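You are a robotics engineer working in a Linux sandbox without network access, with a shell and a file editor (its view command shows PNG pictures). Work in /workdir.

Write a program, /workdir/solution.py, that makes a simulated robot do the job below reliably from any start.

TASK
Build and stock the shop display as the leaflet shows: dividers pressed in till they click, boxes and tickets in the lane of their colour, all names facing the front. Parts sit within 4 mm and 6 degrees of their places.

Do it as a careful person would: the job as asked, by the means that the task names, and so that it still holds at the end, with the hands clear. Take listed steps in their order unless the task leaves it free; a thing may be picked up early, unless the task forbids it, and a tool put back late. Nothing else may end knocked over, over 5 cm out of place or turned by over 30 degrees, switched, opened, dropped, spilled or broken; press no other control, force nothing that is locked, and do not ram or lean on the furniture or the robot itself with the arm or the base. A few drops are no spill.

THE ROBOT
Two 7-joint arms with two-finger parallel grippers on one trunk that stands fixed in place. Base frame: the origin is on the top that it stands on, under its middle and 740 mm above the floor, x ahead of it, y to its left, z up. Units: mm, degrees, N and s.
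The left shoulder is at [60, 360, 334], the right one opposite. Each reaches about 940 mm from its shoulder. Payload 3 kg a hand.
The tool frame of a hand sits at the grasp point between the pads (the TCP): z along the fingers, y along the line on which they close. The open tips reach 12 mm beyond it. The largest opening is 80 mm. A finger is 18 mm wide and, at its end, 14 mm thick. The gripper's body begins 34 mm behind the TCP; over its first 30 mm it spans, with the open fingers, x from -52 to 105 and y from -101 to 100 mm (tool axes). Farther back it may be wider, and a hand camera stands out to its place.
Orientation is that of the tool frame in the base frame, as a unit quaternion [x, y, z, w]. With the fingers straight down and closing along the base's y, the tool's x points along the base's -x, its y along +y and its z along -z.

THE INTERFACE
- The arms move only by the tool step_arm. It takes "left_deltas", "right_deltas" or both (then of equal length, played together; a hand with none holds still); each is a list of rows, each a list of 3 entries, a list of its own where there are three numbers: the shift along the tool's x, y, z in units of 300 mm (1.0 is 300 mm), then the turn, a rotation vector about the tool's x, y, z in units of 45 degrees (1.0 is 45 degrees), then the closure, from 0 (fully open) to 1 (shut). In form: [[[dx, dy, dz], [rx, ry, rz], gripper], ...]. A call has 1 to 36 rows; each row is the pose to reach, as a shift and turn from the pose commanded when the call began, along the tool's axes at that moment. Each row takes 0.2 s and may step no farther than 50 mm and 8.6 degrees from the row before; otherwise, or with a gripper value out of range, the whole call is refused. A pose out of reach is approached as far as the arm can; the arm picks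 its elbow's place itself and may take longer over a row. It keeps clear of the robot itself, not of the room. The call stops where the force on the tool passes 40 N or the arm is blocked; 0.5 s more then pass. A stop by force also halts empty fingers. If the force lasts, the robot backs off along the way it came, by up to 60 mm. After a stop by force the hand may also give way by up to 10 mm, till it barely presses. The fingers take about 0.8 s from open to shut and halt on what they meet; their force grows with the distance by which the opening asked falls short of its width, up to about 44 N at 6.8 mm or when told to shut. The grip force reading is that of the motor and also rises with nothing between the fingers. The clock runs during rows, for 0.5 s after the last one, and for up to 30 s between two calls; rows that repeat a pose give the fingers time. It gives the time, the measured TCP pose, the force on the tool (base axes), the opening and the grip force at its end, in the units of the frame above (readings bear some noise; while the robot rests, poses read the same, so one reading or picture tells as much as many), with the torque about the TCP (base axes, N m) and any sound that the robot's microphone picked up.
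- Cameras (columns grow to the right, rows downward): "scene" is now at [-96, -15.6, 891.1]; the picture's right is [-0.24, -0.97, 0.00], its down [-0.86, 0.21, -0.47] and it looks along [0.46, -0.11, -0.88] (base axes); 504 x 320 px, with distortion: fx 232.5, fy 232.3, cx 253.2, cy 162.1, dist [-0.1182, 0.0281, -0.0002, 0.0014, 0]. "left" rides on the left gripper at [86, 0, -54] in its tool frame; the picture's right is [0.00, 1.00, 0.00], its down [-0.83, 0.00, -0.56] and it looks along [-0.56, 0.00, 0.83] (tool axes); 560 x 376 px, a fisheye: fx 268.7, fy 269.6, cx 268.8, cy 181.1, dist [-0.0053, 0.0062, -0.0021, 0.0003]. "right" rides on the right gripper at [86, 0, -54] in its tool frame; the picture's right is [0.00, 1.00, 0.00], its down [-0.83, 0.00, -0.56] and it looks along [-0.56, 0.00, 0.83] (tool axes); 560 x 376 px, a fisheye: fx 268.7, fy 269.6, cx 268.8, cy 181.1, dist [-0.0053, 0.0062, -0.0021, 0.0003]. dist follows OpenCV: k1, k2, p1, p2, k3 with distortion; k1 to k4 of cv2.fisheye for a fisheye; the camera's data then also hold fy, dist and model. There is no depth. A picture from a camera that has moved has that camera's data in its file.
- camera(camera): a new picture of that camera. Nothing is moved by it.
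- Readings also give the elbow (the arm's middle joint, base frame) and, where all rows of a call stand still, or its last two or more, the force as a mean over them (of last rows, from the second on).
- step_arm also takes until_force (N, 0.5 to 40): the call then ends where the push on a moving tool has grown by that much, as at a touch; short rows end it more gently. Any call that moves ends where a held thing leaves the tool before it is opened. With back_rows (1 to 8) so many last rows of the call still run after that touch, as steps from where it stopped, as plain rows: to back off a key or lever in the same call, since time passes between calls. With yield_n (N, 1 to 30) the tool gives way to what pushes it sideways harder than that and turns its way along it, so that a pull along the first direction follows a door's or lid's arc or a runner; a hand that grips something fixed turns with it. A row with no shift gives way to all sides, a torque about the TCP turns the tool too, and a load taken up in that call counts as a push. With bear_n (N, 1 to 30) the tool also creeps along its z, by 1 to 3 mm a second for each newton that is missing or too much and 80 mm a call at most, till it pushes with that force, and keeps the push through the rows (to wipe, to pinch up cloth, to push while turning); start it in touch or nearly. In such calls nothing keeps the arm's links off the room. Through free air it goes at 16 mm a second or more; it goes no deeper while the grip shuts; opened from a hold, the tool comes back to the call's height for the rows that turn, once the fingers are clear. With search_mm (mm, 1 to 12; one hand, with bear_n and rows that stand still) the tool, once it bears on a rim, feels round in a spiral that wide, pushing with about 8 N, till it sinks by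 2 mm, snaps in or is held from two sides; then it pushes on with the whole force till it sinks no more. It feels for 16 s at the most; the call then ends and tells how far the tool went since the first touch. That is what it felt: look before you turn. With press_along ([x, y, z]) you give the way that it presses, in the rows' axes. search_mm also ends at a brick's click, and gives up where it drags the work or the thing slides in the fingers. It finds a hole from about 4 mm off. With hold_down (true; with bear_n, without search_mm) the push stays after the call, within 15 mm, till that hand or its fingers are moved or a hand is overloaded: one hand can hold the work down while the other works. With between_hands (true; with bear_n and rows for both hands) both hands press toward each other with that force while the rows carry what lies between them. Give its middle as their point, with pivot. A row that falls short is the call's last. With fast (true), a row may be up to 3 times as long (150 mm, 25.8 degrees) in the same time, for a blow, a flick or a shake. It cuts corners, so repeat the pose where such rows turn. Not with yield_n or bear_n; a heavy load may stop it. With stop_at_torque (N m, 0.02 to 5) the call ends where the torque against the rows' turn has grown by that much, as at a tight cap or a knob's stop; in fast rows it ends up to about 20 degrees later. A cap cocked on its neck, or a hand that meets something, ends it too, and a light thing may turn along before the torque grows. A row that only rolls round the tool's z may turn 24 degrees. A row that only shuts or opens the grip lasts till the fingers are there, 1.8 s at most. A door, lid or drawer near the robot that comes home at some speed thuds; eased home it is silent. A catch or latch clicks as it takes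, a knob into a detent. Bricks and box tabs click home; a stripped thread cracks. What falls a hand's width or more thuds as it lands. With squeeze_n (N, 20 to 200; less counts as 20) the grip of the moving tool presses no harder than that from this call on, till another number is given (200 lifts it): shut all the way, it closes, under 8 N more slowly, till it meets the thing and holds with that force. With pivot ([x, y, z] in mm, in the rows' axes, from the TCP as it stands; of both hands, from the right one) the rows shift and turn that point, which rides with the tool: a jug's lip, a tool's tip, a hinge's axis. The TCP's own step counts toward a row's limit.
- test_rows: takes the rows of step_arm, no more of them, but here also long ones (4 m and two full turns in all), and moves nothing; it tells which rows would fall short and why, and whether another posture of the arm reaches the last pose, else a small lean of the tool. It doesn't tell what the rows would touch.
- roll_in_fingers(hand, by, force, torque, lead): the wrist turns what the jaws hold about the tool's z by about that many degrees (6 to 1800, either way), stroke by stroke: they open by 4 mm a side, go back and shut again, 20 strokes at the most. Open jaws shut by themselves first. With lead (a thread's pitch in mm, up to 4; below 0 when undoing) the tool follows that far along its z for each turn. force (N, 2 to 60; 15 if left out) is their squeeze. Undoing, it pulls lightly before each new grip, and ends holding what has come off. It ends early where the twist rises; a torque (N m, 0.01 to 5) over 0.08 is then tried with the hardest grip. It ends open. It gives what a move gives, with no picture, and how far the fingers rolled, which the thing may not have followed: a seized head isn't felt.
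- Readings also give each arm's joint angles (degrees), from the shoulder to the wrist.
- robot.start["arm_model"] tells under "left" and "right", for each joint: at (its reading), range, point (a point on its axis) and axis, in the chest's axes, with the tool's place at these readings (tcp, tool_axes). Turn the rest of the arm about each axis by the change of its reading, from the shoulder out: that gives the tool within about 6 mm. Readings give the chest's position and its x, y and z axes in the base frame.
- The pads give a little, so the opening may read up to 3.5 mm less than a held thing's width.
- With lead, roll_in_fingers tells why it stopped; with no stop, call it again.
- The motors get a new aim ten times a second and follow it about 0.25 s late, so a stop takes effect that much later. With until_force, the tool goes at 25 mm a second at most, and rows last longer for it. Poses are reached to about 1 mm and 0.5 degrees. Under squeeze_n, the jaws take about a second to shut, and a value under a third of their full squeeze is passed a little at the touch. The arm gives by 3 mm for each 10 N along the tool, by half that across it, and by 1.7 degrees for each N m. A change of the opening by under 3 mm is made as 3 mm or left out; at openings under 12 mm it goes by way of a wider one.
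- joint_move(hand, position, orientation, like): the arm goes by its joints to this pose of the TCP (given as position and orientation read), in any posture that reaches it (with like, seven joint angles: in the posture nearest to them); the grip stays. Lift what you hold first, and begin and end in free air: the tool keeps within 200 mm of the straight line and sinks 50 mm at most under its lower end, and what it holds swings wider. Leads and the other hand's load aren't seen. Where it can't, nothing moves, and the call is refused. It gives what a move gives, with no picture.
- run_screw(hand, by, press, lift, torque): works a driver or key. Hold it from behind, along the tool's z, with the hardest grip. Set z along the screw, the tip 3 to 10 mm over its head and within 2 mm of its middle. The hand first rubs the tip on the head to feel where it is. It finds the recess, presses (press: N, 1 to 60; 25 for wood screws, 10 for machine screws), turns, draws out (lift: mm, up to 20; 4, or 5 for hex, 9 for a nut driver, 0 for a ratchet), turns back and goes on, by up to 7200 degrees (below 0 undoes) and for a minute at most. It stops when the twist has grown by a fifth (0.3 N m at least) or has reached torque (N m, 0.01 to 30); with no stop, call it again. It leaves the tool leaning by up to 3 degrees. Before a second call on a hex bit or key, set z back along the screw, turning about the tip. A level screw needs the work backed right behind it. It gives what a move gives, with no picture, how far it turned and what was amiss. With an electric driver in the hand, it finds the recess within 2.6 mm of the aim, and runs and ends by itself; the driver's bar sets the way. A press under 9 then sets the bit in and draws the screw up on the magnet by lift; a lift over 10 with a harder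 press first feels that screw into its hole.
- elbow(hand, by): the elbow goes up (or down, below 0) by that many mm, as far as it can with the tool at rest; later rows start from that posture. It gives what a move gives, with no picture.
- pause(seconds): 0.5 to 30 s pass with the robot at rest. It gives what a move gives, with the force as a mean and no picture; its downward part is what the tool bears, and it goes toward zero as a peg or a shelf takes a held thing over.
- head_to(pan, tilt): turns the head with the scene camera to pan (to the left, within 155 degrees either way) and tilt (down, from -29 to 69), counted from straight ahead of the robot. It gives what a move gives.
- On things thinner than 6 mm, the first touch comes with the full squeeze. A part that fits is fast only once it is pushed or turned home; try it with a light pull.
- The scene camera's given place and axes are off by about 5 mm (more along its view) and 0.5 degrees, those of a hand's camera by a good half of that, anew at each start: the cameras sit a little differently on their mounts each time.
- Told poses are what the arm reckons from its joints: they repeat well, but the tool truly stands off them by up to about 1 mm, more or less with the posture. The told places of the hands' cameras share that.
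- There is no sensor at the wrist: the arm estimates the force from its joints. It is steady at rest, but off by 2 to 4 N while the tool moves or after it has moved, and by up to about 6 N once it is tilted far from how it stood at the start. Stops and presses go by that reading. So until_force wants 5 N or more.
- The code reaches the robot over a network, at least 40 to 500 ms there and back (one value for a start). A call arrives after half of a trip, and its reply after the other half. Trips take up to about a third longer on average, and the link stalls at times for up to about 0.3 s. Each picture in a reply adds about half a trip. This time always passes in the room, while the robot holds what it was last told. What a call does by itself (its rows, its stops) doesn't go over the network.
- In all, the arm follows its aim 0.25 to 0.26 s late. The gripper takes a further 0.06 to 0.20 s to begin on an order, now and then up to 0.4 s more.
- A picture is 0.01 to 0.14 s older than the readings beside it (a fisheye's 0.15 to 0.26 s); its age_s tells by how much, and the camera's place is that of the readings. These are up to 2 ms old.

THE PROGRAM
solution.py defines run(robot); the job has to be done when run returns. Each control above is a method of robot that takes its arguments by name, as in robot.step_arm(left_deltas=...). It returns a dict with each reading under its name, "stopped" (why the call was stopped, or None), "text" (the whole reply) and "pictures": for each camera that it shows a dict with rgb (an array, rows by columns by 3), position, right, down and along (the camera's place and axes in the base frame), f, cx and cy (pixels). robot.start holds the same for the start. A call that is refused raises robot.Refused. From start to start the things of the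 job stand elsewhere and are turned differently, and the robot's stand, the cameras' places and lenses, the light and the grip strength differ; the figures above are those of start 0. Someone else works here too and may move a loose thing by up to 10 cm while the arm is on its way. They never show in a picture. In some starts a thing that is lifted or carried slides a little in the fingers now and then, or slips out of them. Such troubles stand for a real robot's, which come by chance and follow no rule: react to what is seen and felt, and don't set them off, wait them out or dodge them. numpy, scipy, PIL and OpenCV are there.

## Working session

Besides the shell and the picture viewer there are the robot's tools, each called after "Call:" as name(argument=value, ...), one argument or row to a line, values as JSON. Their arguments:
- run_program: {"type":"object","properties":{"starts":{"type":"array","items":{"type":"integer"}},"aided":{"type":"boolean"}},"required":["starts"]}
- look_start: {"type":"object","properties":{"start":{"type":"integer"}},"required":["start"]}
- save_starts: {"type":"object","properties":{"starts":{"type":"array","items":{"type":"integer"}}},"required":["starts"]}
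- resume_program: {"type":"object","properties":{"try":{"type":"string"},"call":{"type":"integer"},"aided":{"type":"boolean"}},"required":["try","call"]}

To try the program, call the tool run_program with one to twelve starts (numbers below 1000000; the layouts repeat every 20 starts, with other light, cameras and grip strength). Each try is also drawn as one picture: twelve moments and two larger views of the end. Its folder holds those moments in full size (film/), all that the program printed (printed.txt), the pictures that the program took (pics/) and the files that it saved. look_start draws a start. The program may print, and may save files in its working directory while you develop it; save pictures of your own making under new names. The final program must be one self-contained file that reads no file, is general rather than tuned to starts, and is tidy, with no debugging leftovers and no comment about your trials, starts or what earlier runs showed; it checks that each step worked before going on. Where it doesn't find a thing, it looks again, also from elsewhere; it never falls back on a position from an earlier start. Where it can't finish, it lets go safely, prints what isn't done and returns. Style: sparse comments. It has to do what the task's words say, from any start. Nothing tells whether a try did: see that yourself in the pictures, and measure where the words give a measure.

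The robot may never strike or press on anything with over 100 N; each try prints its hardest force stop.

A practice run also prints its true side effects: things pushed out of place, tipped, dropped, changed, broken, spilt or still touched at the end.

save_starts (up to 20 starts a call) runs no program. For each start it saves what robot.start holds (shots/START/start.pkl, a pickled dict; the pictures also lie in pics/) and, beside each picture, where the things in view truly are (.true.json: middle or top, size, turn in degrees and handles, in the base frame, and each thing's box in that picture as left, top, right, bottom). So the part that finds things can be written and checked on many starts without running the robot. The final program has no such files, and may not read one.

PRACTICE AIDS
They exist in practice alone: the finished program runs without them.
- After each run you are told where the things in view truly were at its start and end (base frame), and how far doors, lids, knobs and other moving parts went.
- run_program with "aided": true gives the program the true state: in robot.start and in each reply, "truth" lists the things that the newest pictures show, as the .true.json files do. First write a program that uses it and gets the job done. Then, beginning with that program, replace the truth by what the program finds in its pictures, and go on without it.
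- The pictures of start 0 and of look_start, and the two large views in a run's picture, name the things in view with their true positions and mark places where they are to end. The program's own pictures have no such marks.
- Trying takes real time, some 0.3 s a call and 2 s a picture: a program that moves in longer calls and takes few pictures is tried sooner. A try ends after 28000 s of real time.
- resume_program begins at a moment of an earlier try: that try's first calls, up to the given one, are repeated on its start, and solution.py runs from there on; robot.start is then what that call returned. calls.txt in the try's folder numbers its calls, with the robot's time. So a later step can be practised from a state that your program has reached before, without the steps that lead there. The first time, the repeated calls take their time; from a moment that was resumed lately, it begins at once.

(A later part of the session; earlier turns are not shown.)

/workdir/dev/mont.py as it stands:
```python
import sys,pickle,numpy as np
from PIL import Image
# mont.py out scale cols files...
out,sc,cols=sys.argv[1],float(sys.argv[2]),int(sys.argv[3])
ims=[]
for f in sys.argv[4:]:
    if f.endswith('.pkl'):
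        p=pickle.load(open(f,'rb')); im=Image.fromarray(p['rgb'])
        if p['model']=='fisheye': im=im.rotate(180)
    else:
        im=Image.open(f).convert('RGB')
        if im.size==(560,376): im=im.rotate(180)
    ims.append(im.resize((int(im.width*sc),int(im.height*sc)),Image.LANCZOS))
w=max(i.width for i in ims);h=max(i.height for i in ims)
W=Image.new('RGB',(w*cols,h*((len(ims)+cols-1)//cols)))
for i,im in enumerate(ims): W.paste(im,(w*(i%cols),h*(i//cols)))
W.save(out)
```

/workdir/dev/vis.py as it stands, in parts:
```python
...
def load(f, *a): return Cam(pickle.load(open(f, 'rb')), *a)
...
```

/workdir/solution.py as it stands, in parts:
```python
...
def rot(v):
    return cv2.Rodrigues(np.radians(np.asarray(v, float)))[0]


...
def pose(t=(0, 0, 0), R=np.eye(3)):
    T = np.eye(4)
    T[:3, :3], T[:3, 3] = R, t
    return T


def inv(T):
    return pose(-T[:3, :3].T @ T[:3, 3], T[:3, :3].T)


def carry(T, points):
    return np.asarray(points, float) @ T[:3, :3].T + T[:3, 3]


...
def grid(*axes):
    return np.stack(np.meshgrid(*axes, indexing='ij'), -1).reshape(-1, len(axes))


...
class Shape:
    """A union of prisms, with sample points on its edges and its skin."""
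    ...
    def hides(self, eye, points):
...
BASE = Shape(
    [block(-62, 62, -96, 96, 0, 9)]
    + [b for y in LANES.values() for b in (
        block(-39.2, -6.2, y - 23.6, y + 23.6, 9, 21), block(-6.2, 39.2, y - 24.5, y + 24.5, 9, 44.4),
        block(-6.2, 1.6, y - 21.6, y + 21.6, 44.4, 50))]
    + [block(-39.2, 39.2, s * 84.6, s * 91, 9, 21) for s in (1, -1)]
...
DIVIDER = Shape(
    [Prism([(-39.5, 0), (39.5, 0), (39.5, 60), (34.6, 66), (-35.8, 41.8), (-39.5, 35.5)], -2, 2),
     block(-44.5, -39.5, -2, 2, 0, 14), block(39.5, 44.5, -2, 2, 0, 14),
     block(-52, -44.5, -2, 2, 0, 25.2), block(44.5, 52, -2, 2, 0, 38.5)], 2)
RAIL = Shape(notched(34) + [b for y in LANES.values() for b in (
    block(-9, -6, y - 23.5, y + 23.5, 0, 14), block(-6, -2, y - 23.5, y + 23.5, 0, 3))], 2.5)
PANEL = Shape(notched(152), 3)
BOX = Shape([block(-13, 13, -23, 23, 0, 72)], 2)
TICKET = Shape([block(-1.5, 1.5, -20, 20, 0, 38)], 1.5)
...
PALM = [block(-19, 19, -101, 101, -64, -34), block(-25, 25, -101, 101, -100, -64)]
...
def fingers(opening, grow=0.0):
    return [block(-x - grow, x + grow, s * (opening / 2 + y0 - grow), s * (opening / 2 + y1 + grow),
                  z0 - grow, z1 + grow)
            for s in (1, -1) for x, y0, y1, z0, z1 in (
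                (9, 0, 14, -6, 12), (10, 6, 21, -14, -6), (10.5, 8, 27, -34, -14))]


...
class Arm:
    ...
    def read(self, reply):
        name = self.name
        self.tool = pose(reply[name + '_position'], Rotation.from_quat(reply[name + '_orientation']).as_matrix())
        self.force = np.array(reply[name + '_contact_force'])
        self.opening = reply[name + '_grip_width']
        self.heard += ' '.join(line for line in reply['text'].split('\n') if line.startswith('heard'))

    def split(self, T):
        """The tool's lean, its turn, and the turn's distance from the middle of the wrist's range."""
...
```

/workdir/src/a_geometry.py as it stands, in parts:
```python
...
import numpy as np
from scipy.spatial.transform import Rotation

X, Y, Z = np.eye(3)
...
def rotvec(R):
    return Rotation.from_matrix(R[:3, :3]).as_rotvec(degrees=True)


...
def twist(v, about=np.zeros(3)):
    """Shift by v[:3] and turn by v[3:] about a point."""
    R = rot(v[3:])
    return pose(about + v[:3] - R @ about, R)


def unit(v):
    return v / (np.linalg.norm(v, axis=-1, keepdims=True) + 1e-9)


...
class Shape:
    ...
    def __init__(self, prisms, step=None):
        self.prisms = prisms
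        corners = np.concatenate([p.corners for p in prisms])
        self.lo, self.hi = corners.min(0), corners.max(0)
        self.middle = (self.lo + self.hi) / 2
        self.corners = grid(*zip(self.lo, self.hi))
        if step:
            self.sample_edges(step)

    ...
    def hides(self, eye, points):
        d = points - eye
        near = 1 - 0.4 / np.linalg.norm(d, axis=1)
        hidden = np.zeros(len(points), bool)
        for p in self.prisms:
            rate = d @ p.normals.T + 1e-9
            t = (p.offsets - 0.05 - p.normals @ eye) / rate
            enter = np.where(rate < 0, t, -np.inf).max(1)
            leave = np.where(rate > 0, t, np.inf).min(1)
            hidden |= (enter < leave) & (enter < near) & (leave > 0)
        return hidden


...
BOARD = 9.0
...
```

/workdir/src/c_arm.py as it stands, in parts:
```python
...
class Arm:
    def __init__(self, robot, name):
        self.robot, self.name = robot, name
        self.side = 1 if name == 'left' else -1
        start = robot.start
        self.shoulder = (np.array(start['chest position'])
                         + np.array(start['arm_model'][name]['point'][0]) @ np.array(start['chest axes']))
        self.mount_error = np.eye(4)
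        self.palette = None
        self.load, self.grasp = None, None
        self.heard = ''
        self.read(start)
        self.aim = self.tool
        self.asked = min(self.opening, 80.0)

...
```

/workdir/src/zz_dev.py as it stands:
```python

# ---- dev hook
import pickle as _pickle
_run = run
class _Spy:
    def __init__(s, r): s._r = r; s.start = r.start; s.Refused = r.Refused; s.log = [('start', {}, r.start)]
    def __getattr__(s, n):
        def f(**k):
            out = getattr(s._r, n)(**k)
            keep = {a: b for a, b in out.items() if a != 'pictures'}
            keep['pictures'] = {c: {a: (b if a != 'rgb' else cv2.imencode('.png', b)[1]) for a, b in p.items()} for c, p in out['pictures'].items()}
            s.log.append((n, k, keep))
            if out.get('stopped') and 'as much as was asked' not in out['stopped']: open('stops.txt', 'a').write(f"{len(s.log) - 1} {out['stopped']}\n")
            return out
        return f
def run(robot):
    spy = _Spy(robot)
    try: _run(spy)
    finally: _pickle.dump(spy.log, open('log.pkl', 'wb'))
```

```bash
cd /workdir && cat > dev/build.sh <<'E'
#!/bin/bash
# build.sh [final]
cd /workdir
if [ "$1" = final ]; then cat src/[a-y]_*.py > solution.py; else cat src/[a-y]_*.py $1 src/zz_dev.py > solution.py; fi
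python -m py_compile solution.py && wc -l solution.py
E
chmod +x dev/build.sh; cp /tmp/survey.py dev/survey.py
cat > dev/lib.py <<'E'
import glob, pickle, sys, time
import numpy as np, cv2
for _f in sorted(glob.glob('/workdir/src/[a-y]_*.py')):
    exec(compile(open(_f).read(), _f, 'exec'), globals())
np.set_printoptions(precision=2, suppress=True, linewidth=160)
def loadlog(d):
    L = pickle.load(open(d + '/log.pkl', 'rb'))
    for n, k, r in L[1:]:
        for p in r['pictures'].values(): p['rgb'] = cv2.imdecode(p['rgb'], 1)
    return L
class FakeRobot:
    Refused = RuntimeError
    def __init__(s, L): s.start = L[0][2]
def views_of(L, arms=None):
    arms = arms or {n: Arm(FakeRobot(L), n) for n in ('left', 'right')}
    out = {'left': [], 'right': [], 'scene': []}
    for i, (n, k, r) in enumerate(L[1:], 1):
        if 'left_position' in r:
            for a in arms.values(): a.read(r)
        if n == 'camera':
            c = k['camera']; v = View(r['pictures'][c], arms.get(c)); v.call = i; out[c].append(v)
    return arms, out
KIND = {'rail': 'rail', 'panel': 'panel', 'box': 'box', 'ticket': 'ticket', 'divider': 'divider'}
def truths(r):
    out = []
    for t in r['truth']:
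        k = t['name'].split()[-1]
        if k not in KIND: continue
        S = dict(rail=RAIL, panel=PANEL, box=BOX, ticket=TICKET, divider=DIVIDER)[k]
        R = rot(Z * (t['yaw'] + 90))
        out.append((k, t['name'].split()[0] if k in ('box', 'ticket') else k, S, pose(np.array(t['centre']) - R @ S.middle, R), t))
    return out
def true_base(r):
    t = [t for t in r['truth'] if t['name'] == 'teal price ticket'][0]['centre']
    return pose((t[0] + 100, t[1] - 260, 9.))
def save(name, ims, cols=1):
    h = max(i.shape[0] for i in ims); w = max(i.shape[1] for i in ims)
    W = np.zeros((h * ((len(ims) + cols - 1) // cols), w * cols, 3), np.uint8)
    for k, i in enumerate(ims):
        if i.ndim == 2: i = np.dstack([i] * 3)
        W[h * (k // cols):h * (k // cols) + i.shape[0], w * (k % cols):w * (k % cols) + i.shape[1]] = i
    cv2.imwrite(name, W[..., ::-1])
def overlay(v, items, sc=3, gamma=1., pad=15, crop=True):
    im = cv2.resize((255 * (v.rgb / 255.) ** gamma).astype(np.uint8), None, fx=sc, fy=sc, interpolation=cv2.INTER_CUBIC)
    Q = []
    for S, T in items:
        eye = carry(inv(T), v.camera()[:3, 3]); k = ~S.hides(eye, S.at)
        q = np.round((v.project(carry(T, S.at[k])) + .5) * sc - .5).astype(int)
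        q = q[(q[:, 0] >= 0) & (q[:, 1] >= 0) & (q[:, 0] < im.shape[1]) & (q[:, 1] < im.shape[0])]
        im[q[:, 1], q[:, 0]] = (255, 255, 0); Q.append(q)
    Q = np.concatenate(Q)
    if crop and len(Q):
        lo = np.maximum(Q.min(0) - pad * sc, 0); hi = Q.max(0) + pad * sc; im = im[lo[1]:hi[1], lo[0]:hi[0]]
    return np.ascontiguousarray(im[::-1, ::-1] if v.arm else im)
SURVEYS = sorted(glob.glob('/workdir/runs/008_*') + glob.glob('/workdir/runs/009_*'))
E
cat > src/b_vision.py <<'E'

# ---------------------------------------------------------------- pictures

def sample(image, uv):
    flat = np.ascontiguousarray(uv, np.float32).reshape(-1, 2)
    padded = np.resize(flat, (len(flat) // 1024 + 1, 1024, 2))
    out = cv2.remap(image, padded, None, cv2.INTER_LINEAR)
    return out.reshape(-1, *image.shape[2:])[:len(flat)].reshape(uv.shape[:-1] + image.shape[2:])


class View:
    def __init__(self, picture, arm=None):
        self.arm, self.rgb = arm, picture['rgb']
        axes = np.array([picture['right'], picture['down'], picture['along']]).T
        self.told = pose(picture['position'], Rotation.from_matrix(axes).as_matrix())
        self.focal = np.array([picture['f'], picture['fy']])
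        self.centre = np.array([picture['cx'], picture['cy']])
        self.dist, self.fisheye = picture['dist'], picture['model'] == 'fisheye'
        self.soft = cv2.GaussianBlur(self.rgb.astype(np.float32), (0, 0), 0.7)
        r, g, b = np.log(self.soft + 4).transpose(2, 0, 1)
        self.hue = np.dstack([r - g, b - g, (r + g + b) / 3])
        if arm:
            self.tool, self.opening = arm.tool, arm.opening

    def camera(self):
        return self.told @ self.arm.mount_error if self.arm else self.told

    def lens(self, p):
        k = self.dist
        r = np.hypot(p[..., 0], p[..., 1]) + 1e-9
        if self.fisheye:
            t = np.arctan2(r, p[..., 2])
            bent = t * np.polyval([k[3], k[2], k[1], k[0], 1], t * t)
        else:
            t = r / np.maximum(p[..., 2], 1)
            bent = t * np.polyval([k[4], k[1], k[0], 1], t * t)
        return p[..., :2] * (bent / r)[..., None] * self.focal + self.centre

    def project(self, points):
        return self.lens(carry(inv(self.camera()), points))
E
cat > /tmp/col.py <<'E'
sys_path=__import__('sys').path.insert(0,'/workdir/dev')
from lib import *
import matplotlib; matplotlib.use('Agg'); import matplotlib.pyplot as plt
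fig,ax=plt.subplots(4,4,figsize=(18,14))
C=dict(teal='teal',orange='orange',purple='purple',rail='k',panel='pink',divider='gray',wood='y',table='c')
for i,d in enumerate(SURVEYS[:4]):
    L=loadlog(d); arms,V=views_of(L); th=truths(L[0][2]); B=true_base(L[0][2])
    for j,side in enumerate(('right','left')):
        for v in V[side][3:]:
            eye=v.camera()[:3,3]
            hand=Shape(PALM+fingers(80,3))
            def vis(P,skip=None):
                ok=~hand.hides(carry(inv(v.tool),eye),carry(inv(v.tool),P))
                for k,c,S,T,t in th+[(0,0,BASE,B,0)]:
                    if T is not skip: ok&=~S.hides(carry(inv(T),eye),carry(inv(T),P))
                uv=v.project(P); ok&=(np.linalg.norm(uv-v.centre,axis=1)<250)&(uv[:,1]>5)&(uv[:,1]<330)
                return sample(v.hue,uv[ok])
            P=carry(B,np.c_[np.random.uniform(-120,130,500),np.random.uniform(-380,380,500),np.zeros(500)])
            pts={'wood':vis(P)}
            for k,c,S,T,t in th:
                if (side=='right')!=(k in('rail','panel','divider')): continue
                P=S.middle+(S.hi-S.lo)*np.random.uniform(-.3,.3,(60,3))
                if k=='rail': P[:,0]=0
                pts[c]=np.r_[pts.get(c,np.zeros((0,3))),vis(carry(T,P),T)]
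            for c,h in pts.items():
                ax[i,2*j].scatter(h[:,0],h[:,1],s=3,c=C[c]); ax[i,2*j+1].scatter(h[:,2],h[:,0]-h[:,1],s=3,c=C[c])
        ax[i,2*j].set_xlim(-1.5,1.5); ax[i,2*j].set_ylim(-1.3,1.2); ax[i,2*j].grid(); ax[i,2*j+1].grid(); ax[i,2*j+1].set_ylim(-1,2)
plt.tight_layout(); plt.savefig('/tmp/col.png',dpi=80)
E
python /tmp/col.py
```

```text
Traceback (most recent call last):
  File "/tmp/col.py", line 3, in <module>
    import matplotlib; matplotlib.use('Agg'); import matplotlib.pyplot as plt
    ^^^^^^^^^^^^^^^^^
ModuleNotFoundError: No module named 'matplotlib'
```

```bash
cd /workdir && cat > /tmp/col.py <<'E'
__import__('sys').path.insert(0,'/workdir/dev')
from lib import *
C=dict(teal=(0,150,150),orange=(255,120,0),purple=(130,0,200),rail=(0,0,0),panel=(255,100,180),divider=(0,0,255),wood=(190,190,0))
ims=[]
for i,d in enumerate(SURVEYS):
    L=loadlog(d); arms,V=views_of(L); th=truths(L[0][2]); B=true_base(L[0][2])
    for j,side in enumerate(('right','left')):
        a=np.full((300,300,3),255,np.uint8); b=a.copy()
        for v in V[side][3:]:
            eye=v.camera()[:3,3]
            hand=Shape(PALM+fingers(80,3))
            def vis(P,skip=None):
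                ok=~hand.hides(carry(inv(v.tool),eye),carry(inv(v.tool),P))
                for k,c,S,T,t in th+[(0,0,BASE,B,0)]:
                    if T is not skip: ok&=~S.hides(carry(inv(T),eye),carry(inv(T),P))
                uv=v.project(P); ok&=(np.linalg.norm(uv-v.centre,axis=1)<250)&(uv[:,1]>5)&(uv[:,1]<330)
                return sample(v.hue,uv[ok])
            P=carry(B,np.c_[np.random.uniform(-100,130,500),np.random.uniform(-380,380,500),np.zeros(500)])
            pts={'wood':vis(P)}
            for k,c,S,T,t in th:
                if (side=='right')!=(k in('rail','panel','divider')): continue
                P=S.middle+(S.hi-S.lo)*np.random.uniform(-.3,.3,(60,3))
                if k=='rail': P[:,0]=0
                pts[c]=np.r_[pts.get(c,np.zeros((0,3))),vis(carry(T,P),T)]
            for c,h in pts.items():
                for u,w,l in h:
                    cv2.circle(a,(int(150+u*100),int(150-w*100)),0,C[c],-1); cv2.circle(b,(int((l-2.5)*100),int(200-(u-w)*100)),0,C[c],-1)
        for im,y in((a,150),(b,200)): im[y,::3]=0; im[::3,150]=0; im[0]=0; im[:,0]=0
        ims+= [a,b] if side=='right' else [a]
save('/tmp/col.png',ims,6)
E
python /tmp/col.py
```

```text
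(no output)
```

View /tmp/col.png

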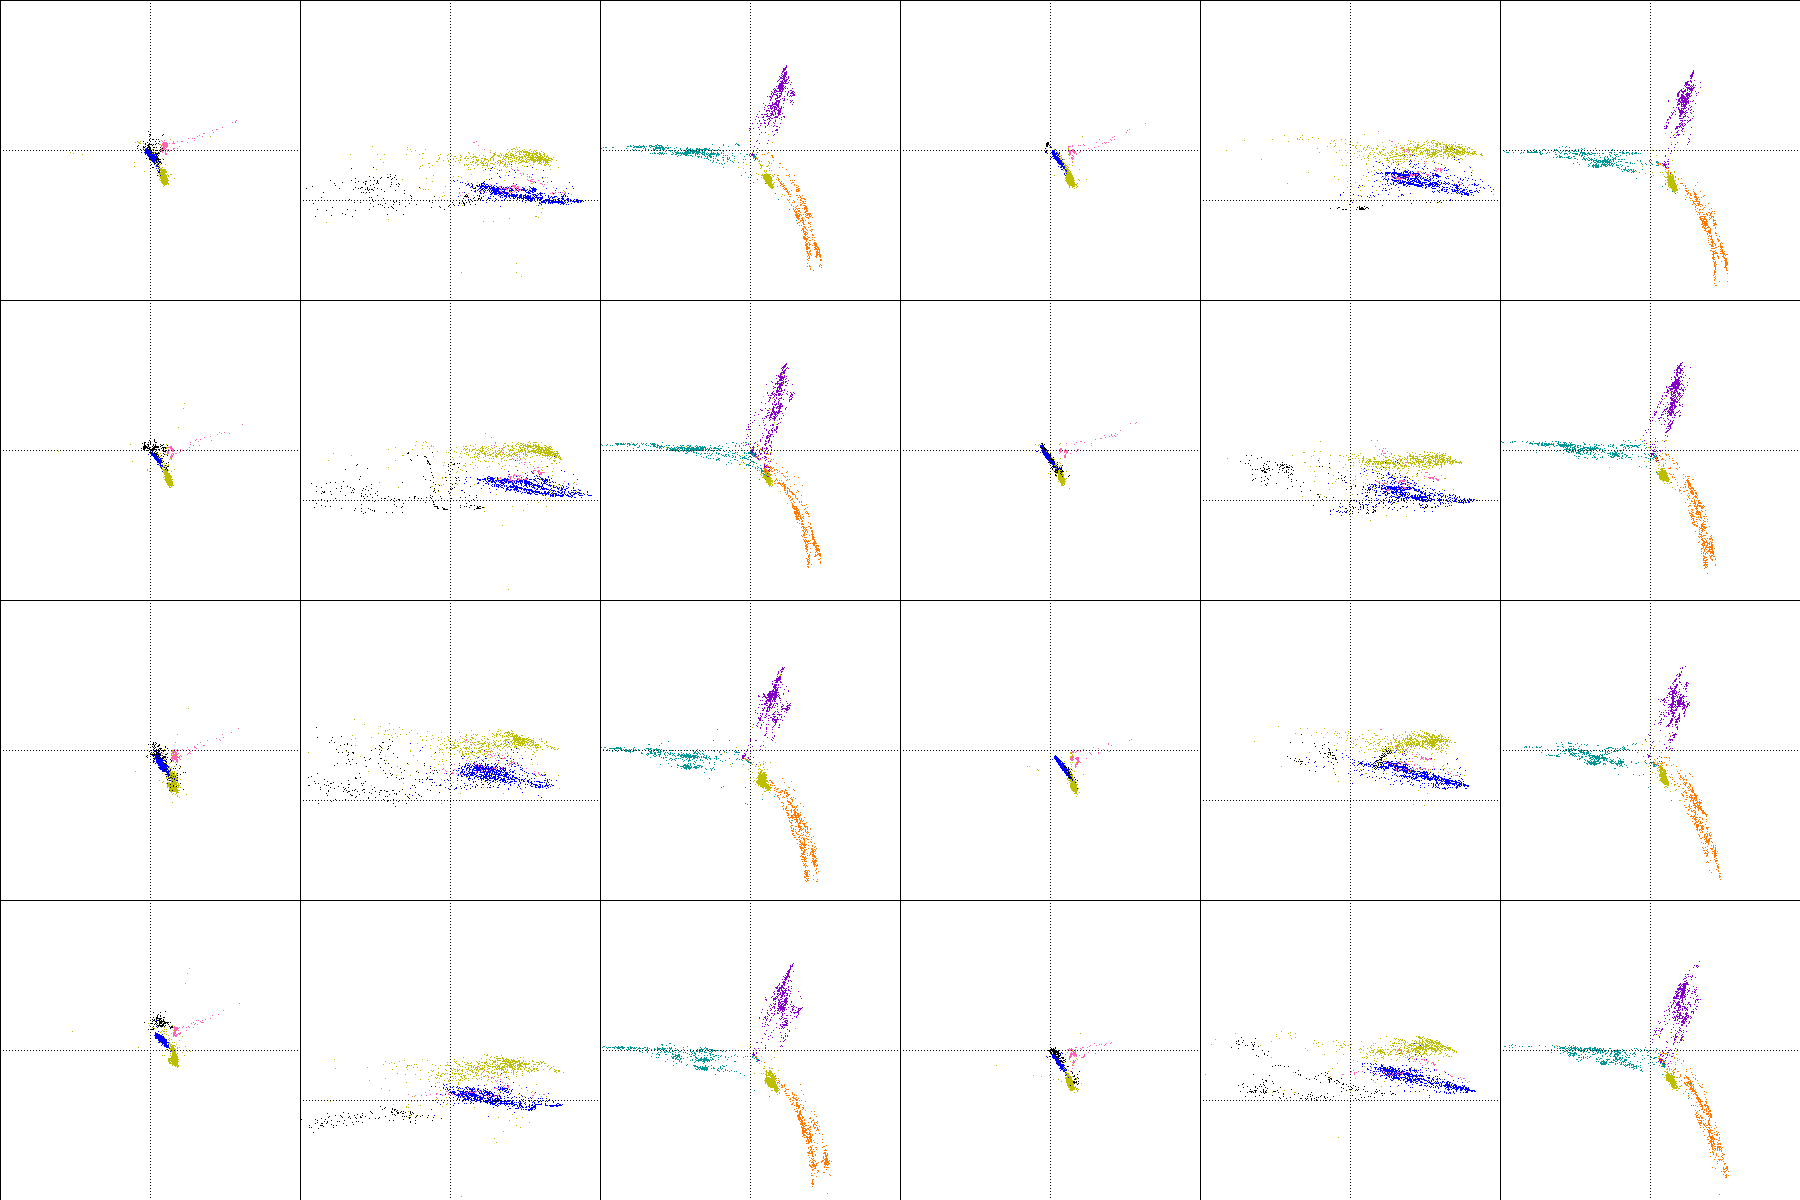

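```bash
cd /workdir && F=""; for s in 008_start2 009_start1 009_start11 009_start4; do F="$F $(ls runs/$s/pics/*_right.png | sed -n '5p;7p;8p')"; done; python dev/mont.py /tmp/m1.png 1 3 $F
```

```text
(no output)
```

View /tmp/m1.png

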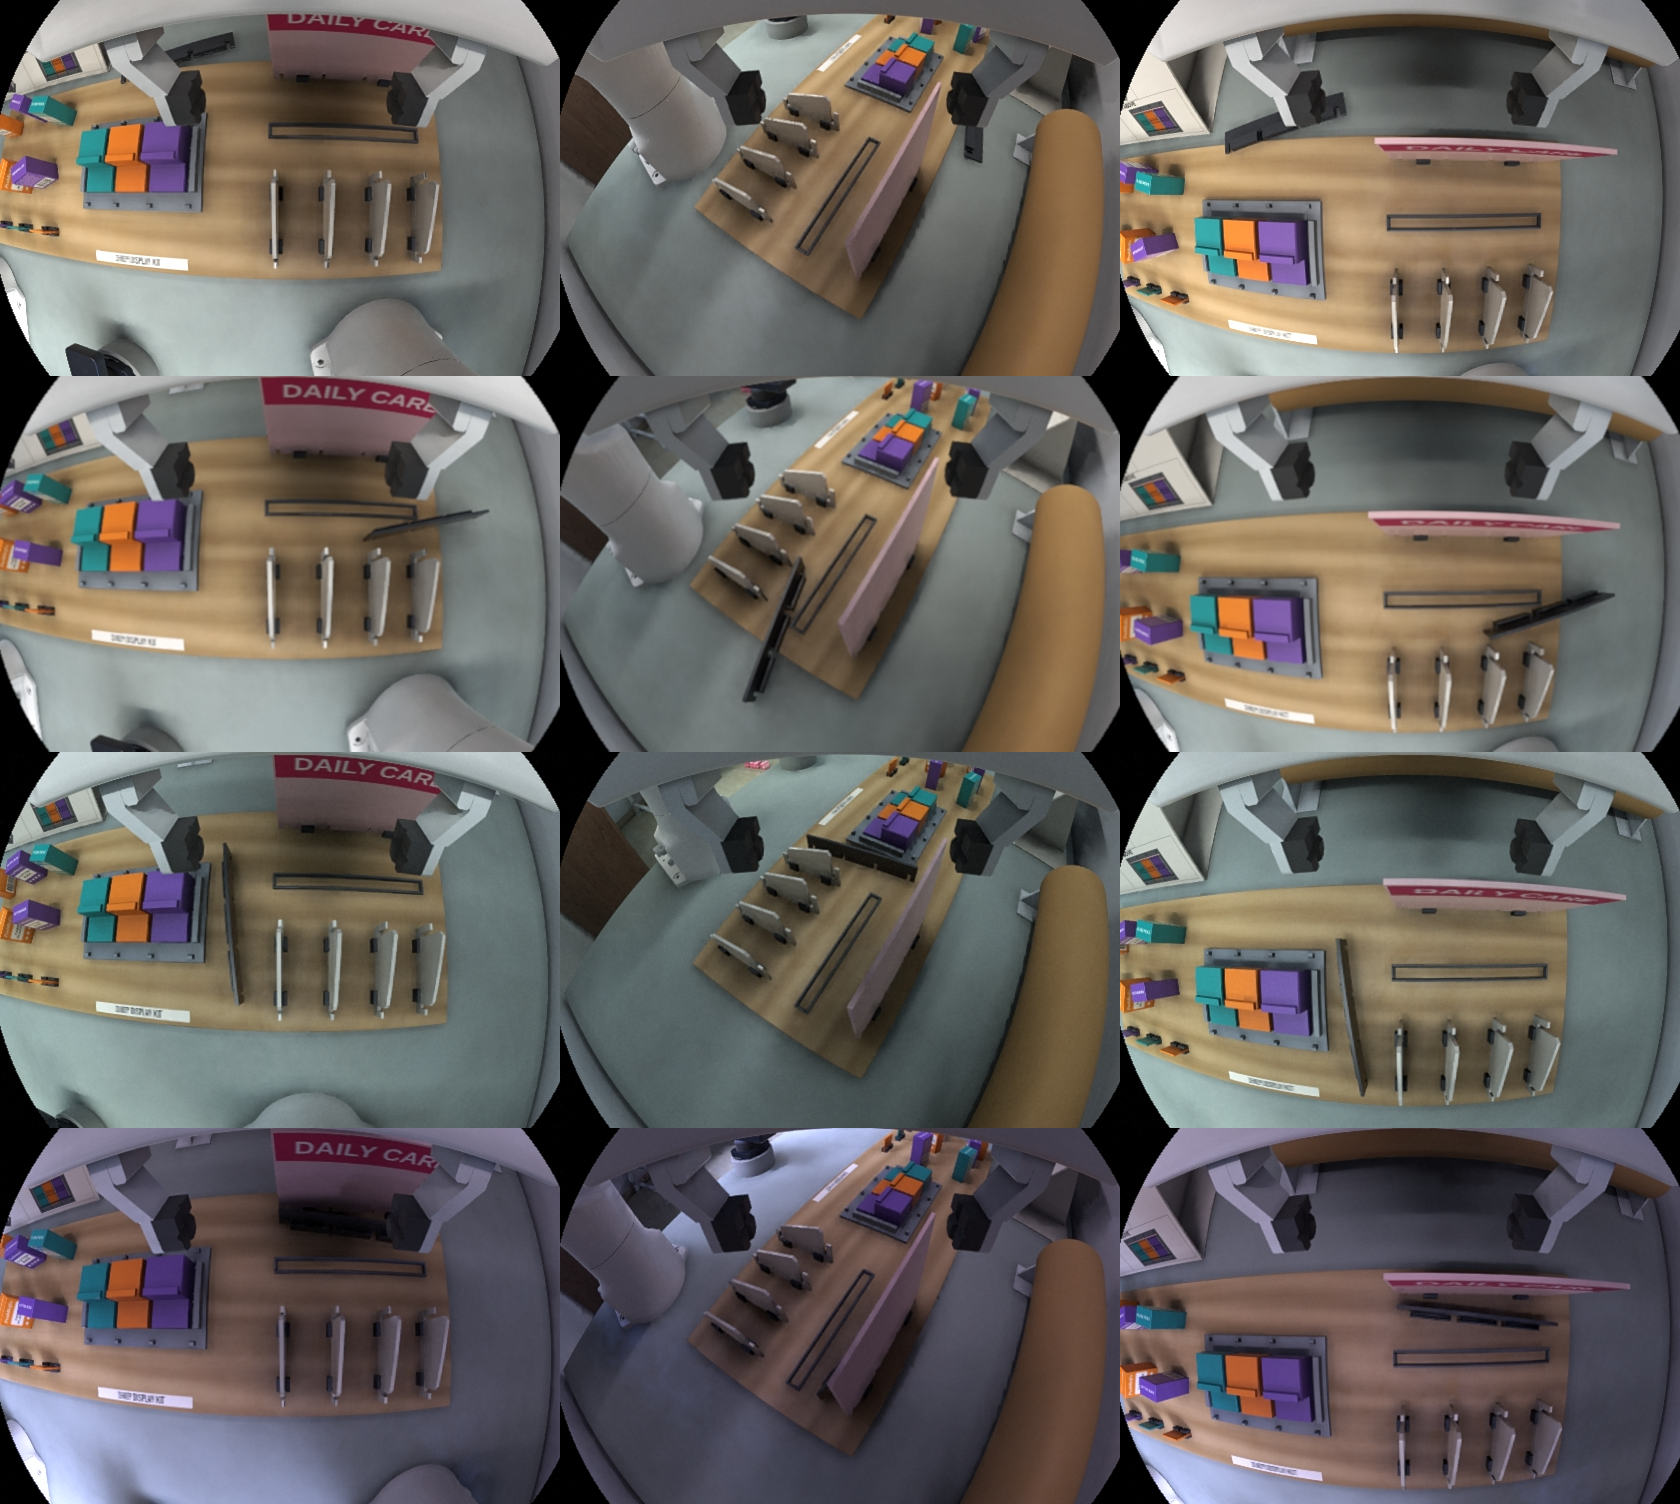

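```bash
cd /workdir && python - <<'E'
s=open('src/a_geometry.py').read()
s=s.replace("from scipy.spatial.transform import Rotation\n","from scipy.ndimage import gaussian_filter1d\nfrom scipy.spatial.transform import Rotation\n")
s=s.replace('''        d = points - eye
        near = 1 - 0.4 / np.linalg.norm(d, axis=1)
        hidden = np.zeros(len(points), bool)
        for p in self.prisms:
''','''        d = points - eye
        near = 1 - 0.4 / np.linalg.norm(d, axis=1)
        hidden = np.zeros(len(points), bool)
        if not (np.linalg.norm(np.cross(unit(d), self.middle - eye), axis=1) < self.radius).any():
            return hidden
        for p in self.prisms:
''')
s=s.replace('''        self.middle = (self.lo + self.hi) / 2
''','''        self.middle, self.radius = (self.lo + self.hi) / 2, np.linalg.norm(self.hi - self.lo) / 2
''')
open('src/a_geometry.py','w').write(s)
E
cat > src/b_vision.py <<'E'

class Thing:
    def __init__(self, kind, T, colour=None):
        self.kind, self.shape, self.pose = kind, SHAPES[kind], T
        self.colour = colour or kind
        self.quality, self.seen = 0.0, 0.0

    def at(self, T):
        return Thing(self.kind, T, self.colour)

    @property
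    def middle(self):
        return carry(self.pose, self.shape.middle)

    @property
    def upright(self):
        return self.pose[2, 2] > 0.94

    def distance(self, points):
        return self.shape.distance(carry(inv(self.pose), points))

    def __str__(self):
        return self.kind if self.colour == self.kind else f'{self.colour} {self.kind}'


SHAPES = {'base': BASE, 'divider': DIVIDER, 'rail': RAIL, 'panel': PANEL, 'box': BOX, 'ticket': TICKET}


# ---------------------------------------------------------------- pictures

def ramp(x, lo, hi):
    return np.clip((x - lo) / (hi - lo), 0, 1)


def sample(image, uv):
    flat = np.ascontiguousarray(uv, np.float32).reshape(-1, 2)
    padded = np.resize(flat, (len(flat) // 1024 + 1, 1024, 2))
    out = cv2.remap(image, padded, None, cv2.INTER_LINEAR)
    return out.reshape(-1, *image.shape[2:])[:len(flat)].reshape(uv.shape[:-1] + image.shape[2:])


class View:
    def __init__(self, picture, arm=None):
        self.arm, self.rgb = arm, picture['rgb']
        axes = np.array([picture['right'], picture['down'], picture['along']]).T
        self.told = pose(picture['position'], Rotation.from_matrix(axes).as_matrix())
        self.focal = np.array([picture['f'], picture['fy']])
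        self.centre = np.array([picture['cx'], picture['cy']])
        self.dist, self.fisheye = picture['dist'], picture['model'] == 'fisheye'
        soft = cv2.GaussianBlur(self.rgb.astype(np.float32), (0, 0), 0.7)
        self.tone = np.log(soft + 40)
        r, g, b = np.log(soft + 4).transpose(2, 0, 1)
        self.hue = np.dstack([r - g, b - g, (r + g + b) / 3])
        self.open = np.pad(np.ones(np.subtract(r.shape, 10), np.float32), 5)
        self.maps = {}
        if arm:
            rows, columns = np.indices(r.shape)
            self.open *= np.hypot(columns - self.centre[0], rows - self.centre[1]) < 280
            self.open *= 1 - self.cover(PALM[:1] + fingers(arm.opening, 1.5), arm.tool, 3)

    def camera(self):
        return self.told @ self.arm.mount_error if self.arm else self.told

    def lens(self, p):
        k = self.dist
        r = np.hypot(p[..., 0], p[..., 1]) + 1e-9
        if self.fisheye:
            t = np.minimum(np.arctan2(r, p[..., 2]), 1.6)
            bent = t * np.polyval([k[3], k[2], k[1], k[0], 1], t * t)
        else:
            t = r / np.maximum(p[..., 2], 1)
            bent = t * np.polyval([k[4], k[1], k[0], 1], t * t)
        return p[..., :2] * (bent / r)[..., None] * self.focal + self.centre

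    def project(self, points):
        return self.lens(carry(inv(self.camera()), points))

    def cover(self, prisms, T, grow):
        mask = np.zeros(self.open.shape, np.uint8)
        t = np.linspace(0, 1, 9)[:, None, None]
        for p in prisms:
            a, b = p.corners[np.array(p.edges)[:, :2].T]
            uv = self.project(carry(T, (a + t * (b - a)).reshape(-1, 3)))
            cv2.fillConvexPoly(mask, cv2.convexHull(np.round(uv).astype(np.int32)), 1)
        return cv2.dilate(mask, np.ones((2 * grow + 1,) * 2, np.uint8))

    def shows(self, points, others):
        seen = sample(self.open, self.project(points)) > 0.99
        for thing in others:
            back = inv(thing.pose)
            seen &= ~thing.shape.hides(carry(back, self.camera()[:3, 3]), carry(back, points))
        return seen

    def likeness(self, colour):
        """How much each pixel looks like that colour, judged against the board's wood."""
        if colour not in self.maps:
            u, v = (self.hue[..., :2] - (self.arm.wood if self.arm else WOOD)).transpose(2, 0, 1)
            light = self.hue[..., 2]
            if colour == 'teal':
                like = ramp(-u, 0.42, 0.6)
            elif colour == 'orange':
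                like = ramp(u - v, 0.25, 0.45) * ramp(-v, 0.05, 0.2)
            elif colour == 'purple':
                like = ramp(v + 0.5 * u, 0.45, 0.62) * ramp(v - u, 0.25, 0.4)
            elif colour == 'panel':
                like = ramp(u + 0.4 * v, 0.02, 0.1) * ramp(v, 0.13, 0.22) * ramp(u - v, -0.5, -0.38)
            else:
                around = cv2.morphologyEx(light, cv2.MORPH_CLOSE, np.ones((35, 35), np.uint8))
                dull = ramp(-np.hypot(u + 0.15, v - 0.3), -0.5, -0.35)
                if colour == 'rail':
                    like = ramp(around - light, 0.3, 0.7) * dull
                else:
                    like = (ramp(v - 0.5 * u, 0.09, 0.18) * ramp(-np.abs(u + 0.45 * v), -0.13, -0.07)
                            * ramp(light - around, -0.9, -0.6) * dull)
            self.maps[colour] = like.astype(np.float32)
        return self.maps[colour]


WOOD = np.array([0.2, -0.36])


class Edges:
    """The edges of a thing that a view should show, and the picture's profile across them."""

    def __init__(self, view, thing, others, reach):
        shape, T = thing.shape, thing.pose
        eye = carry(inv(T), view.camera()[:3, 3])
        facing = ((eye - shape.at) * shape.faces).sum(-1) > 0
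        k = np.flatnonzero(facing.any(0))
        k = k[view.shows(carry(T, shape.at[k]), [thing] + others)]
        self.view, self.at = view, shape.at[k]
        self.outline = (shape.convex & ~facing.all(0))[k]
        self.uv = view.project(carry(T, self.at))
        along = view.project(carry(T, self.at + shape.along[k])) - self.uv
        self.length = np.linalg.norm(along, axis=1)
        along = unit(along)
        out = view.project(carry(T, self.at + 0.3 * shape.faces[:, k].sum(0))) - self.uv
        self.normal = along[:, ::-1] * (-1, 1)
        self.normal *= np.where((self.normal * out).sum(1) < 0, -1, 1)[:, None]
        self.steps = np.arange(-reach, reach + 0.1, 0.5)
        self.across = self.uv[:, None] + self.steps[:, None] * self.normal[:, None]
        strip = sum(sample(view.tone, self.across + s * along[:, None]) for s in (-1.5, 0, 1.5)) / 3
        self.strength = np.linalg.norm(np.gradient(strip, 0.5, axis=1), axis=2) * sample(view.open, self.across)

    def response(self, colour):
        response = self.strength / (self.strength + 0.08)
        if colour != 'base':
            like = self.view.likeness(colour)
            step = 1.5 * self.normal[:, None]
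            leaving = sample(like, self.across - step) - sample(like, self.across + step)
            response = response + 0.7 * self.outline[:, None] * leaving
        return response

    def nearest(self, within):
        """The offset of the strongest edge nearby, and its weight."""
        s = self.strength
        peak = (s[:, 1:-1] >= s[:, 2:]) & (s[:, 1:-1] > s[:, :-2])
        score = peak * s[:, 1:-1] * np.exp(-0.5 * (self.steps[1:-1] / (0.6 * within)) ** 2)
        j, i = score.argmax(1) + 1, np.arange(len(s))
        a, b, c = s[i, j - 1], s[i, j], s[i, j + 1]
        offset = self.steps[j] + np.clip(0.25 * (a - c) / (a - 2 * b + c - 1e-9), -0.5, 0.5)
        return offset, peak.any(1) * ramp(b, 0.02, 0.12) * np.minimum(self.length, 1)

    def rates(self, T, moves, camera=False):
        """Pixels that each edge shifts by, for each small move of the thing or the camera."""
        back = inv(self.view.camera())
        return np.array([((self.view.lens(carry(inv(M) @ back @ T if camera else back @ T @ M, self.at))
                           - self.uv) * self.normal).sum(1) for M in moves]).T


def best_offset(rates, response):
    rng = np.random.default_rng(0)
    best, rows = np.zeros((1, rates.shape[1])), np.arange(len(rates))
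    for scale, blur in ((1.0, 4.0), (0.4, 2.5), (0.15, 1.2), (0.06, 0.7)):
        x = np.r_[best, best[rng.integers(len(best), size=1000)] + scale * rng.normal(size=(1000, best.shape[1]))]
        column = np.clip(np.round(2 * x @ rates.T).astype(int) + response.shape[1] // 2, 0, response.shape[1] - 1)
        score = gaussian_filter1d(response, blur, axis=1)[rows, column].mean(1) - 0.003 * (x ** 2).sum(1)
        best = x[np.argsort(-score)[:12]]
    return best[0]


def fit(thing, views, others, freedom, searches=1, calibrate=None):
    """Moves a copy of the thing onto the edges in the views. Each row of freedom is a likely twist."""
    freedom = np.diag(freedom) if np.ndim(freedom) == 1 else freedom
    thing = thing.at(thing.pose)
    moves = [twist(0.1 * row) for row in freedom]
    mounting = np.diag([3, 3, 3, 0.4, 0.4, 0.4])
    drift = np.zeros(len(moves) + (6 if calibrate else 0))
    for within in [None] * searches + [2.5, 1.8, 1.3, 1.3]:
        edges = [Edges(view, thing, others, 3 if within else 28) for view in views]
        edges = [e for e in edges if len(e.at)]
        if sum(len(e.at) for e in edges) < 12:
            return thing
        rates = 10 * np.concatenate([e.rates(thing.pose, moves) for e in edges])
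        if calibrate:
            rates = np.c_[rates, 10 * np.concatenate(
                [e.rates(thing.pose, [twist(0.1 * row) for row in mounting], True) for e in edges])]
        if within:
            offset, weight = np.concatenate([e.nearest(within) for e in edges], axis=1)
            x = np.zeros(len(drift))
            for _ in range(6):
                w = weight / (1 + ((offset - rates @ x) / (0.5 * within)) ** 2) ** 2
                x = np.linalg.solve(rates.T @ (rates * w[:, None]) + np.eye(len(x)), rates.T @ (w * offset) - drift)
        else:
            every = len(rates) // 700 + 1
            x = best_offset(rates[::every], np.concatenate([e.response(thing.colour) for e in edges])[::every])
        drift += x
        thing.pose = thing.pose @ twist(x[:len(moves)] @ freedom)
        if calibrate:
            calibrate.mount_error = calibrate.mount_error @ twist(x[len(moves):] @ mounting)
    outline = np.concatenate([e.outline * np.minimum(e.length, 1) for e in edges])
    hit = (np.abs(offset - rates @ x) < 1.0) * ramp(weight / np.concatenate(
        [np.minimum(e.length, 1) + 1e-9 for e in edges]), 0, 0.3)
    thing.seen = outline.sum()
    thing.quality = (hit * outline).sum() / (thing.seen + 5)
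    if thing.kind != 'base':
        inside = np.concatenate([sample(e.view.likeness(thing.colour), e.uv - 2 * e.normal) for e in edges])
        thing.inside = (inside * outline).sum() / (thing.seen + 1e-9)
        thing.quality *= ramp(thing.inside, 0, 0.5)
    return thing


def candidates(kind, colour, stance, views, others, lo, hi, count):
    """Poses on the board where the views agree on the thing's colour, and not around it."""
    shape, cell = SHAPES[kind], 2.0
    corners = shape.corners @ stance.T
    rest = pose(-(stance @ shape.middle) * (1, 1, 0) - Z * corners[:, 2].min(), stance)
    height = np.ptp(corners[:, 2])
    levels = height * np.array([0.3, 0.6, 0.9] if height > 15 else [0.8])
    xs, ys = (np.arange(lo[k], hi[k], cell) for k in (0, 1))
    points = grid(xs, ys, BOARD + levels)
    votes, counts = 0, 0
    for view in views:
        free = view.open.copy()
        for thing in others:
            free *= 1 - view.cover(thing.shape.prisms, thing.pose, 1)
        both = sample(np.dstack([free * (2 * view.likeness(colour) - 1), free]), view.project(points))
        votes, counts = votes + both[:, 0], counts + both[:, 1]
    votes = (votes / (counts + 0.7)).reshape(len(xs), len(ys), -1).astype(np.float32)
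    half = int(np.linalg.norm(corners[:, :2].max(0) - corners[:, :2].min(0)) / 2 / cell) + 6
    span = cell * np.arange(-half, half + 1)
    gap = shape.distance(carry(inv(rest), grid(span, span, levels))).reshape(len(span), len(span), -1)
    inner, rim = ramp(-gap, -1, 0.5), (gap > 4) & (gap < 10)
    kernel = (inner / inner.sum() - 0.6 * rim / rim.sum()).astype(np.float32)
    yaws = np.arange(0, 360 if kind == 'divider' else 180, 180 // (half + 4))
    scores = []
    for yaw in yaws:
        turned = cv2.warpAffine(kernel, cv2.getRotationMatrix2D((half, half), int(yaw), 1), kernel.shape[:2])
        turned = turned.reshape(kernel.shape)
        scores.append(sum(cv2.filter2D(votes[..., k], -1, turned[..., k], borderType=cv2.BORDER_REPLICATE)
                          for k in range(len(levels))))
    best, turn = np.max(scores, 0), yaws[np.argmax(scores, 0)]
    found = []
    while len(found) < count and best.max() > 0.2:
        i, j = np.unravel_index(best.argmax(), best.shape)
        found.append(Thing(kind, pose((xs[i], ys[j], BOARD), rot(Z * turn[i, j])) @ rest, colour))
        found[-1].score = best[i, j]
        cv2.circle(best, (int(j), int(i)), 10, -1, -1)
    return found
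E
sed -i 's/self.palette = None/self.wood = WOOD/' src/c_arm.py
cat > /tmp/cal.py <<'E'
__import__('sys').path.insert(0,'/workdir/dev')
from lib import *
out={}
ims=[]
for d in SURVEYS:
    L=loadlog(d); arms,V=views_of(L); B=true_base(L[0][2])
    for side in ('right','left'):
        t0=time.time(); a=arms[side]; vs=V[side][:3]
        b=Thing('base',B@twist(np.r_[np.random.uniform(-8,8,2),0,0,0,np.random.uniform(-4,4)]))
        b=fit(b,vs[:1],[],[7,7,.01,.01,.01,4],2)
        b.pose=pose((*b.pose[:2,3],BOARD),rot(Z*rotvec(b.pose)[2]))
        b=fit(b,vs,[],[3,3,.5,.1,.1,.7],2,a)
        b=fit(b,vs,[],[3,3,.5,.1,.1,.7],0,a)
        P=carry(b.pose,np.array([(x,y,0) for x in range(-90,100,10) for y in (-125,-115,115,125)]))
        a.wood=np.median(np.concatenate([sample(v.hue,v.project(P[v.shows(P,[b])])) for v in vs]),0)[:2]
        print(d[-7:],side,(b.pose[:3,3]-B[:3,3]),rotvec(b.pose),a.mount_error[:3,3],rotvec(a.mount_error),round(b.quality,2),a.wood,round(time.time()-t0,1))
        out[d,side]=(a.mount_error,a.wood,b.pose)
    if d.endswith(('start4','start11')):
        v=V['right'][3]; ims+=[(255*x[::-1,::-1]).astype(np.uint8) for x in (v.likeness('divider')*v.open,v.likeness('rail')*v.open,v.likeness('panel')*v.open)]
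        v=V['left'][3]; ims+=[(255*np.dstack([v.likeness(c) for c in('orange','teal','purple')])[::-1,::-1]).astype(np.uint8)]
        v=V['right'][6]; ims+=[(255*v.likeness('rail')[::-1,::-1]).astype(np.uint8),(v.rgb*(.5+.5*v.open[...,None])).astype(np.uint8)[::-1,::-1]]
pickle.dump(out,open('/tmp/cals.pkl','wb'))
save('/tmp/m1.png',ims,3)
E
python /tmp/cal.py
```

```text
_start0 right [ 0.38 -0.68 -0.51] [0.08 0.02 0.2 ] [1.27 2.36 3.32] [-0.27 -0.19 -0.12] 0.89 [ 0.13 -0.28] 0.3
_start0 left [ 0.02 -0.42 -0.23] [-0.1  -0.03 -0.33] [-1.1  -0.12  1.78] [-0.02  0.2   0.21] 0.84 [ 0.18 -0.31] 0.3
_start2 right [ 0.59 -0.96  0.1 ] [ 0.    0.08 -0.04] [ 3.26 -0.28 -4.7 ] [-0.27 -0.17 -0.04] 0.87 [ 0.19 -0.3 ] 0.3
_start2 left [ 0.36 -0.49 -0.36] [-0.11  0.04  0.13] [-1.07 -1.15 -3.15] [-0.14  0.14 -0.12] 0.8 [ 0.22 -0.35] 0.3
_start1 right [ 0.26  0.72 -0.38] [-0.01  0.04  0.34] [-0.17 -0.34  1.86] [-0.45  0.   -0.15] 0.84 [ 0.18 -0.31] 0.3
_start1 left [ 0.76 -0.37 -1.49] [-0.13  0.03 -0.01] [ 1.86 -4.65 -2.93] [-0.09  0.14  0.2 ] 0.86 [ 0.17 -0.29] 0.3
start11 right [ 0.25 -1.55 -0.41] [-0.03  0.07 -0.39] [ 3.12 -1.31  0.36] [-0.5  -0.06 -0.15] 0.85 [ 0.1  -0.28] 0.3
start11 left [ 0.07 -0.2   0.61] [-0.12  0.02 -0.02] [ 2.38 -0.77  1.5 ] [0.01 0.3  0.03] 0.83 [ 0.13 -0.24] 0.3
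start16 right [-0.52 -1.02 -0.47] [-0.01  0.05 -0.27] [ 1.68 -1.45 -3.11] [-0.5   0.23  0.09] 0.86 [ 0.22 -0.34] 0.3
start16 left [0.05 0.39 0.03] [-0.06  0.06 -0.22] [-2.3  -1.63 -5.76] [-0.14 -0.25  0.21] 0.89 [ 0.14 -0.32] 0.3
_start3 right [ 0.38 -0.59 -0.74] [-0.11 -0.02 -0.24] [-2.34 -0.   -3.23] [ 0.09 -0.25  0.07] 0.82 [ 0.23 -0.35] 0.3
_start3 left [-0.03  0.4  -0.59] [-0.07  0.05 -0.47] [ 0.74 -0.94 -0.34] [-0.12  0.05  0.35] 0.85 [ 0.14 -0.29] 0.3
_start4 right [-0.39  0.89 -1.14] [ 0.12 -0.01 -0.2 ] [-0.21 -0.71  3.75] [-0.74  0.33  0.24] 0.84 [ 0.23 -0.1 ] 0.3
_start4 left [ 0.76  0.48 -0.33] [ 0.05 -0.02 -0.11] [ 0.22  0.18 -4.77] [ 0.05 -0.1   0.27] 0.87 [ 0.23 -0.32] 0.3
_start7 right [-0.11 -0.5  -0.91] [-0.01  0.07 -0.03] [ 0.04 -0.02 -5.61] [0.   0.21 0.08] 0.84 [ 0.2  -0.33] 0.3
_start7 left [ 0.02  1.29 -0.01] [ 0.03  0.02 -0.06] [ 0.99 -3.34 -1.34] [-0.17 -0.02 -0.04] 0.8 [ 0.23 -0.32] 0.3
```

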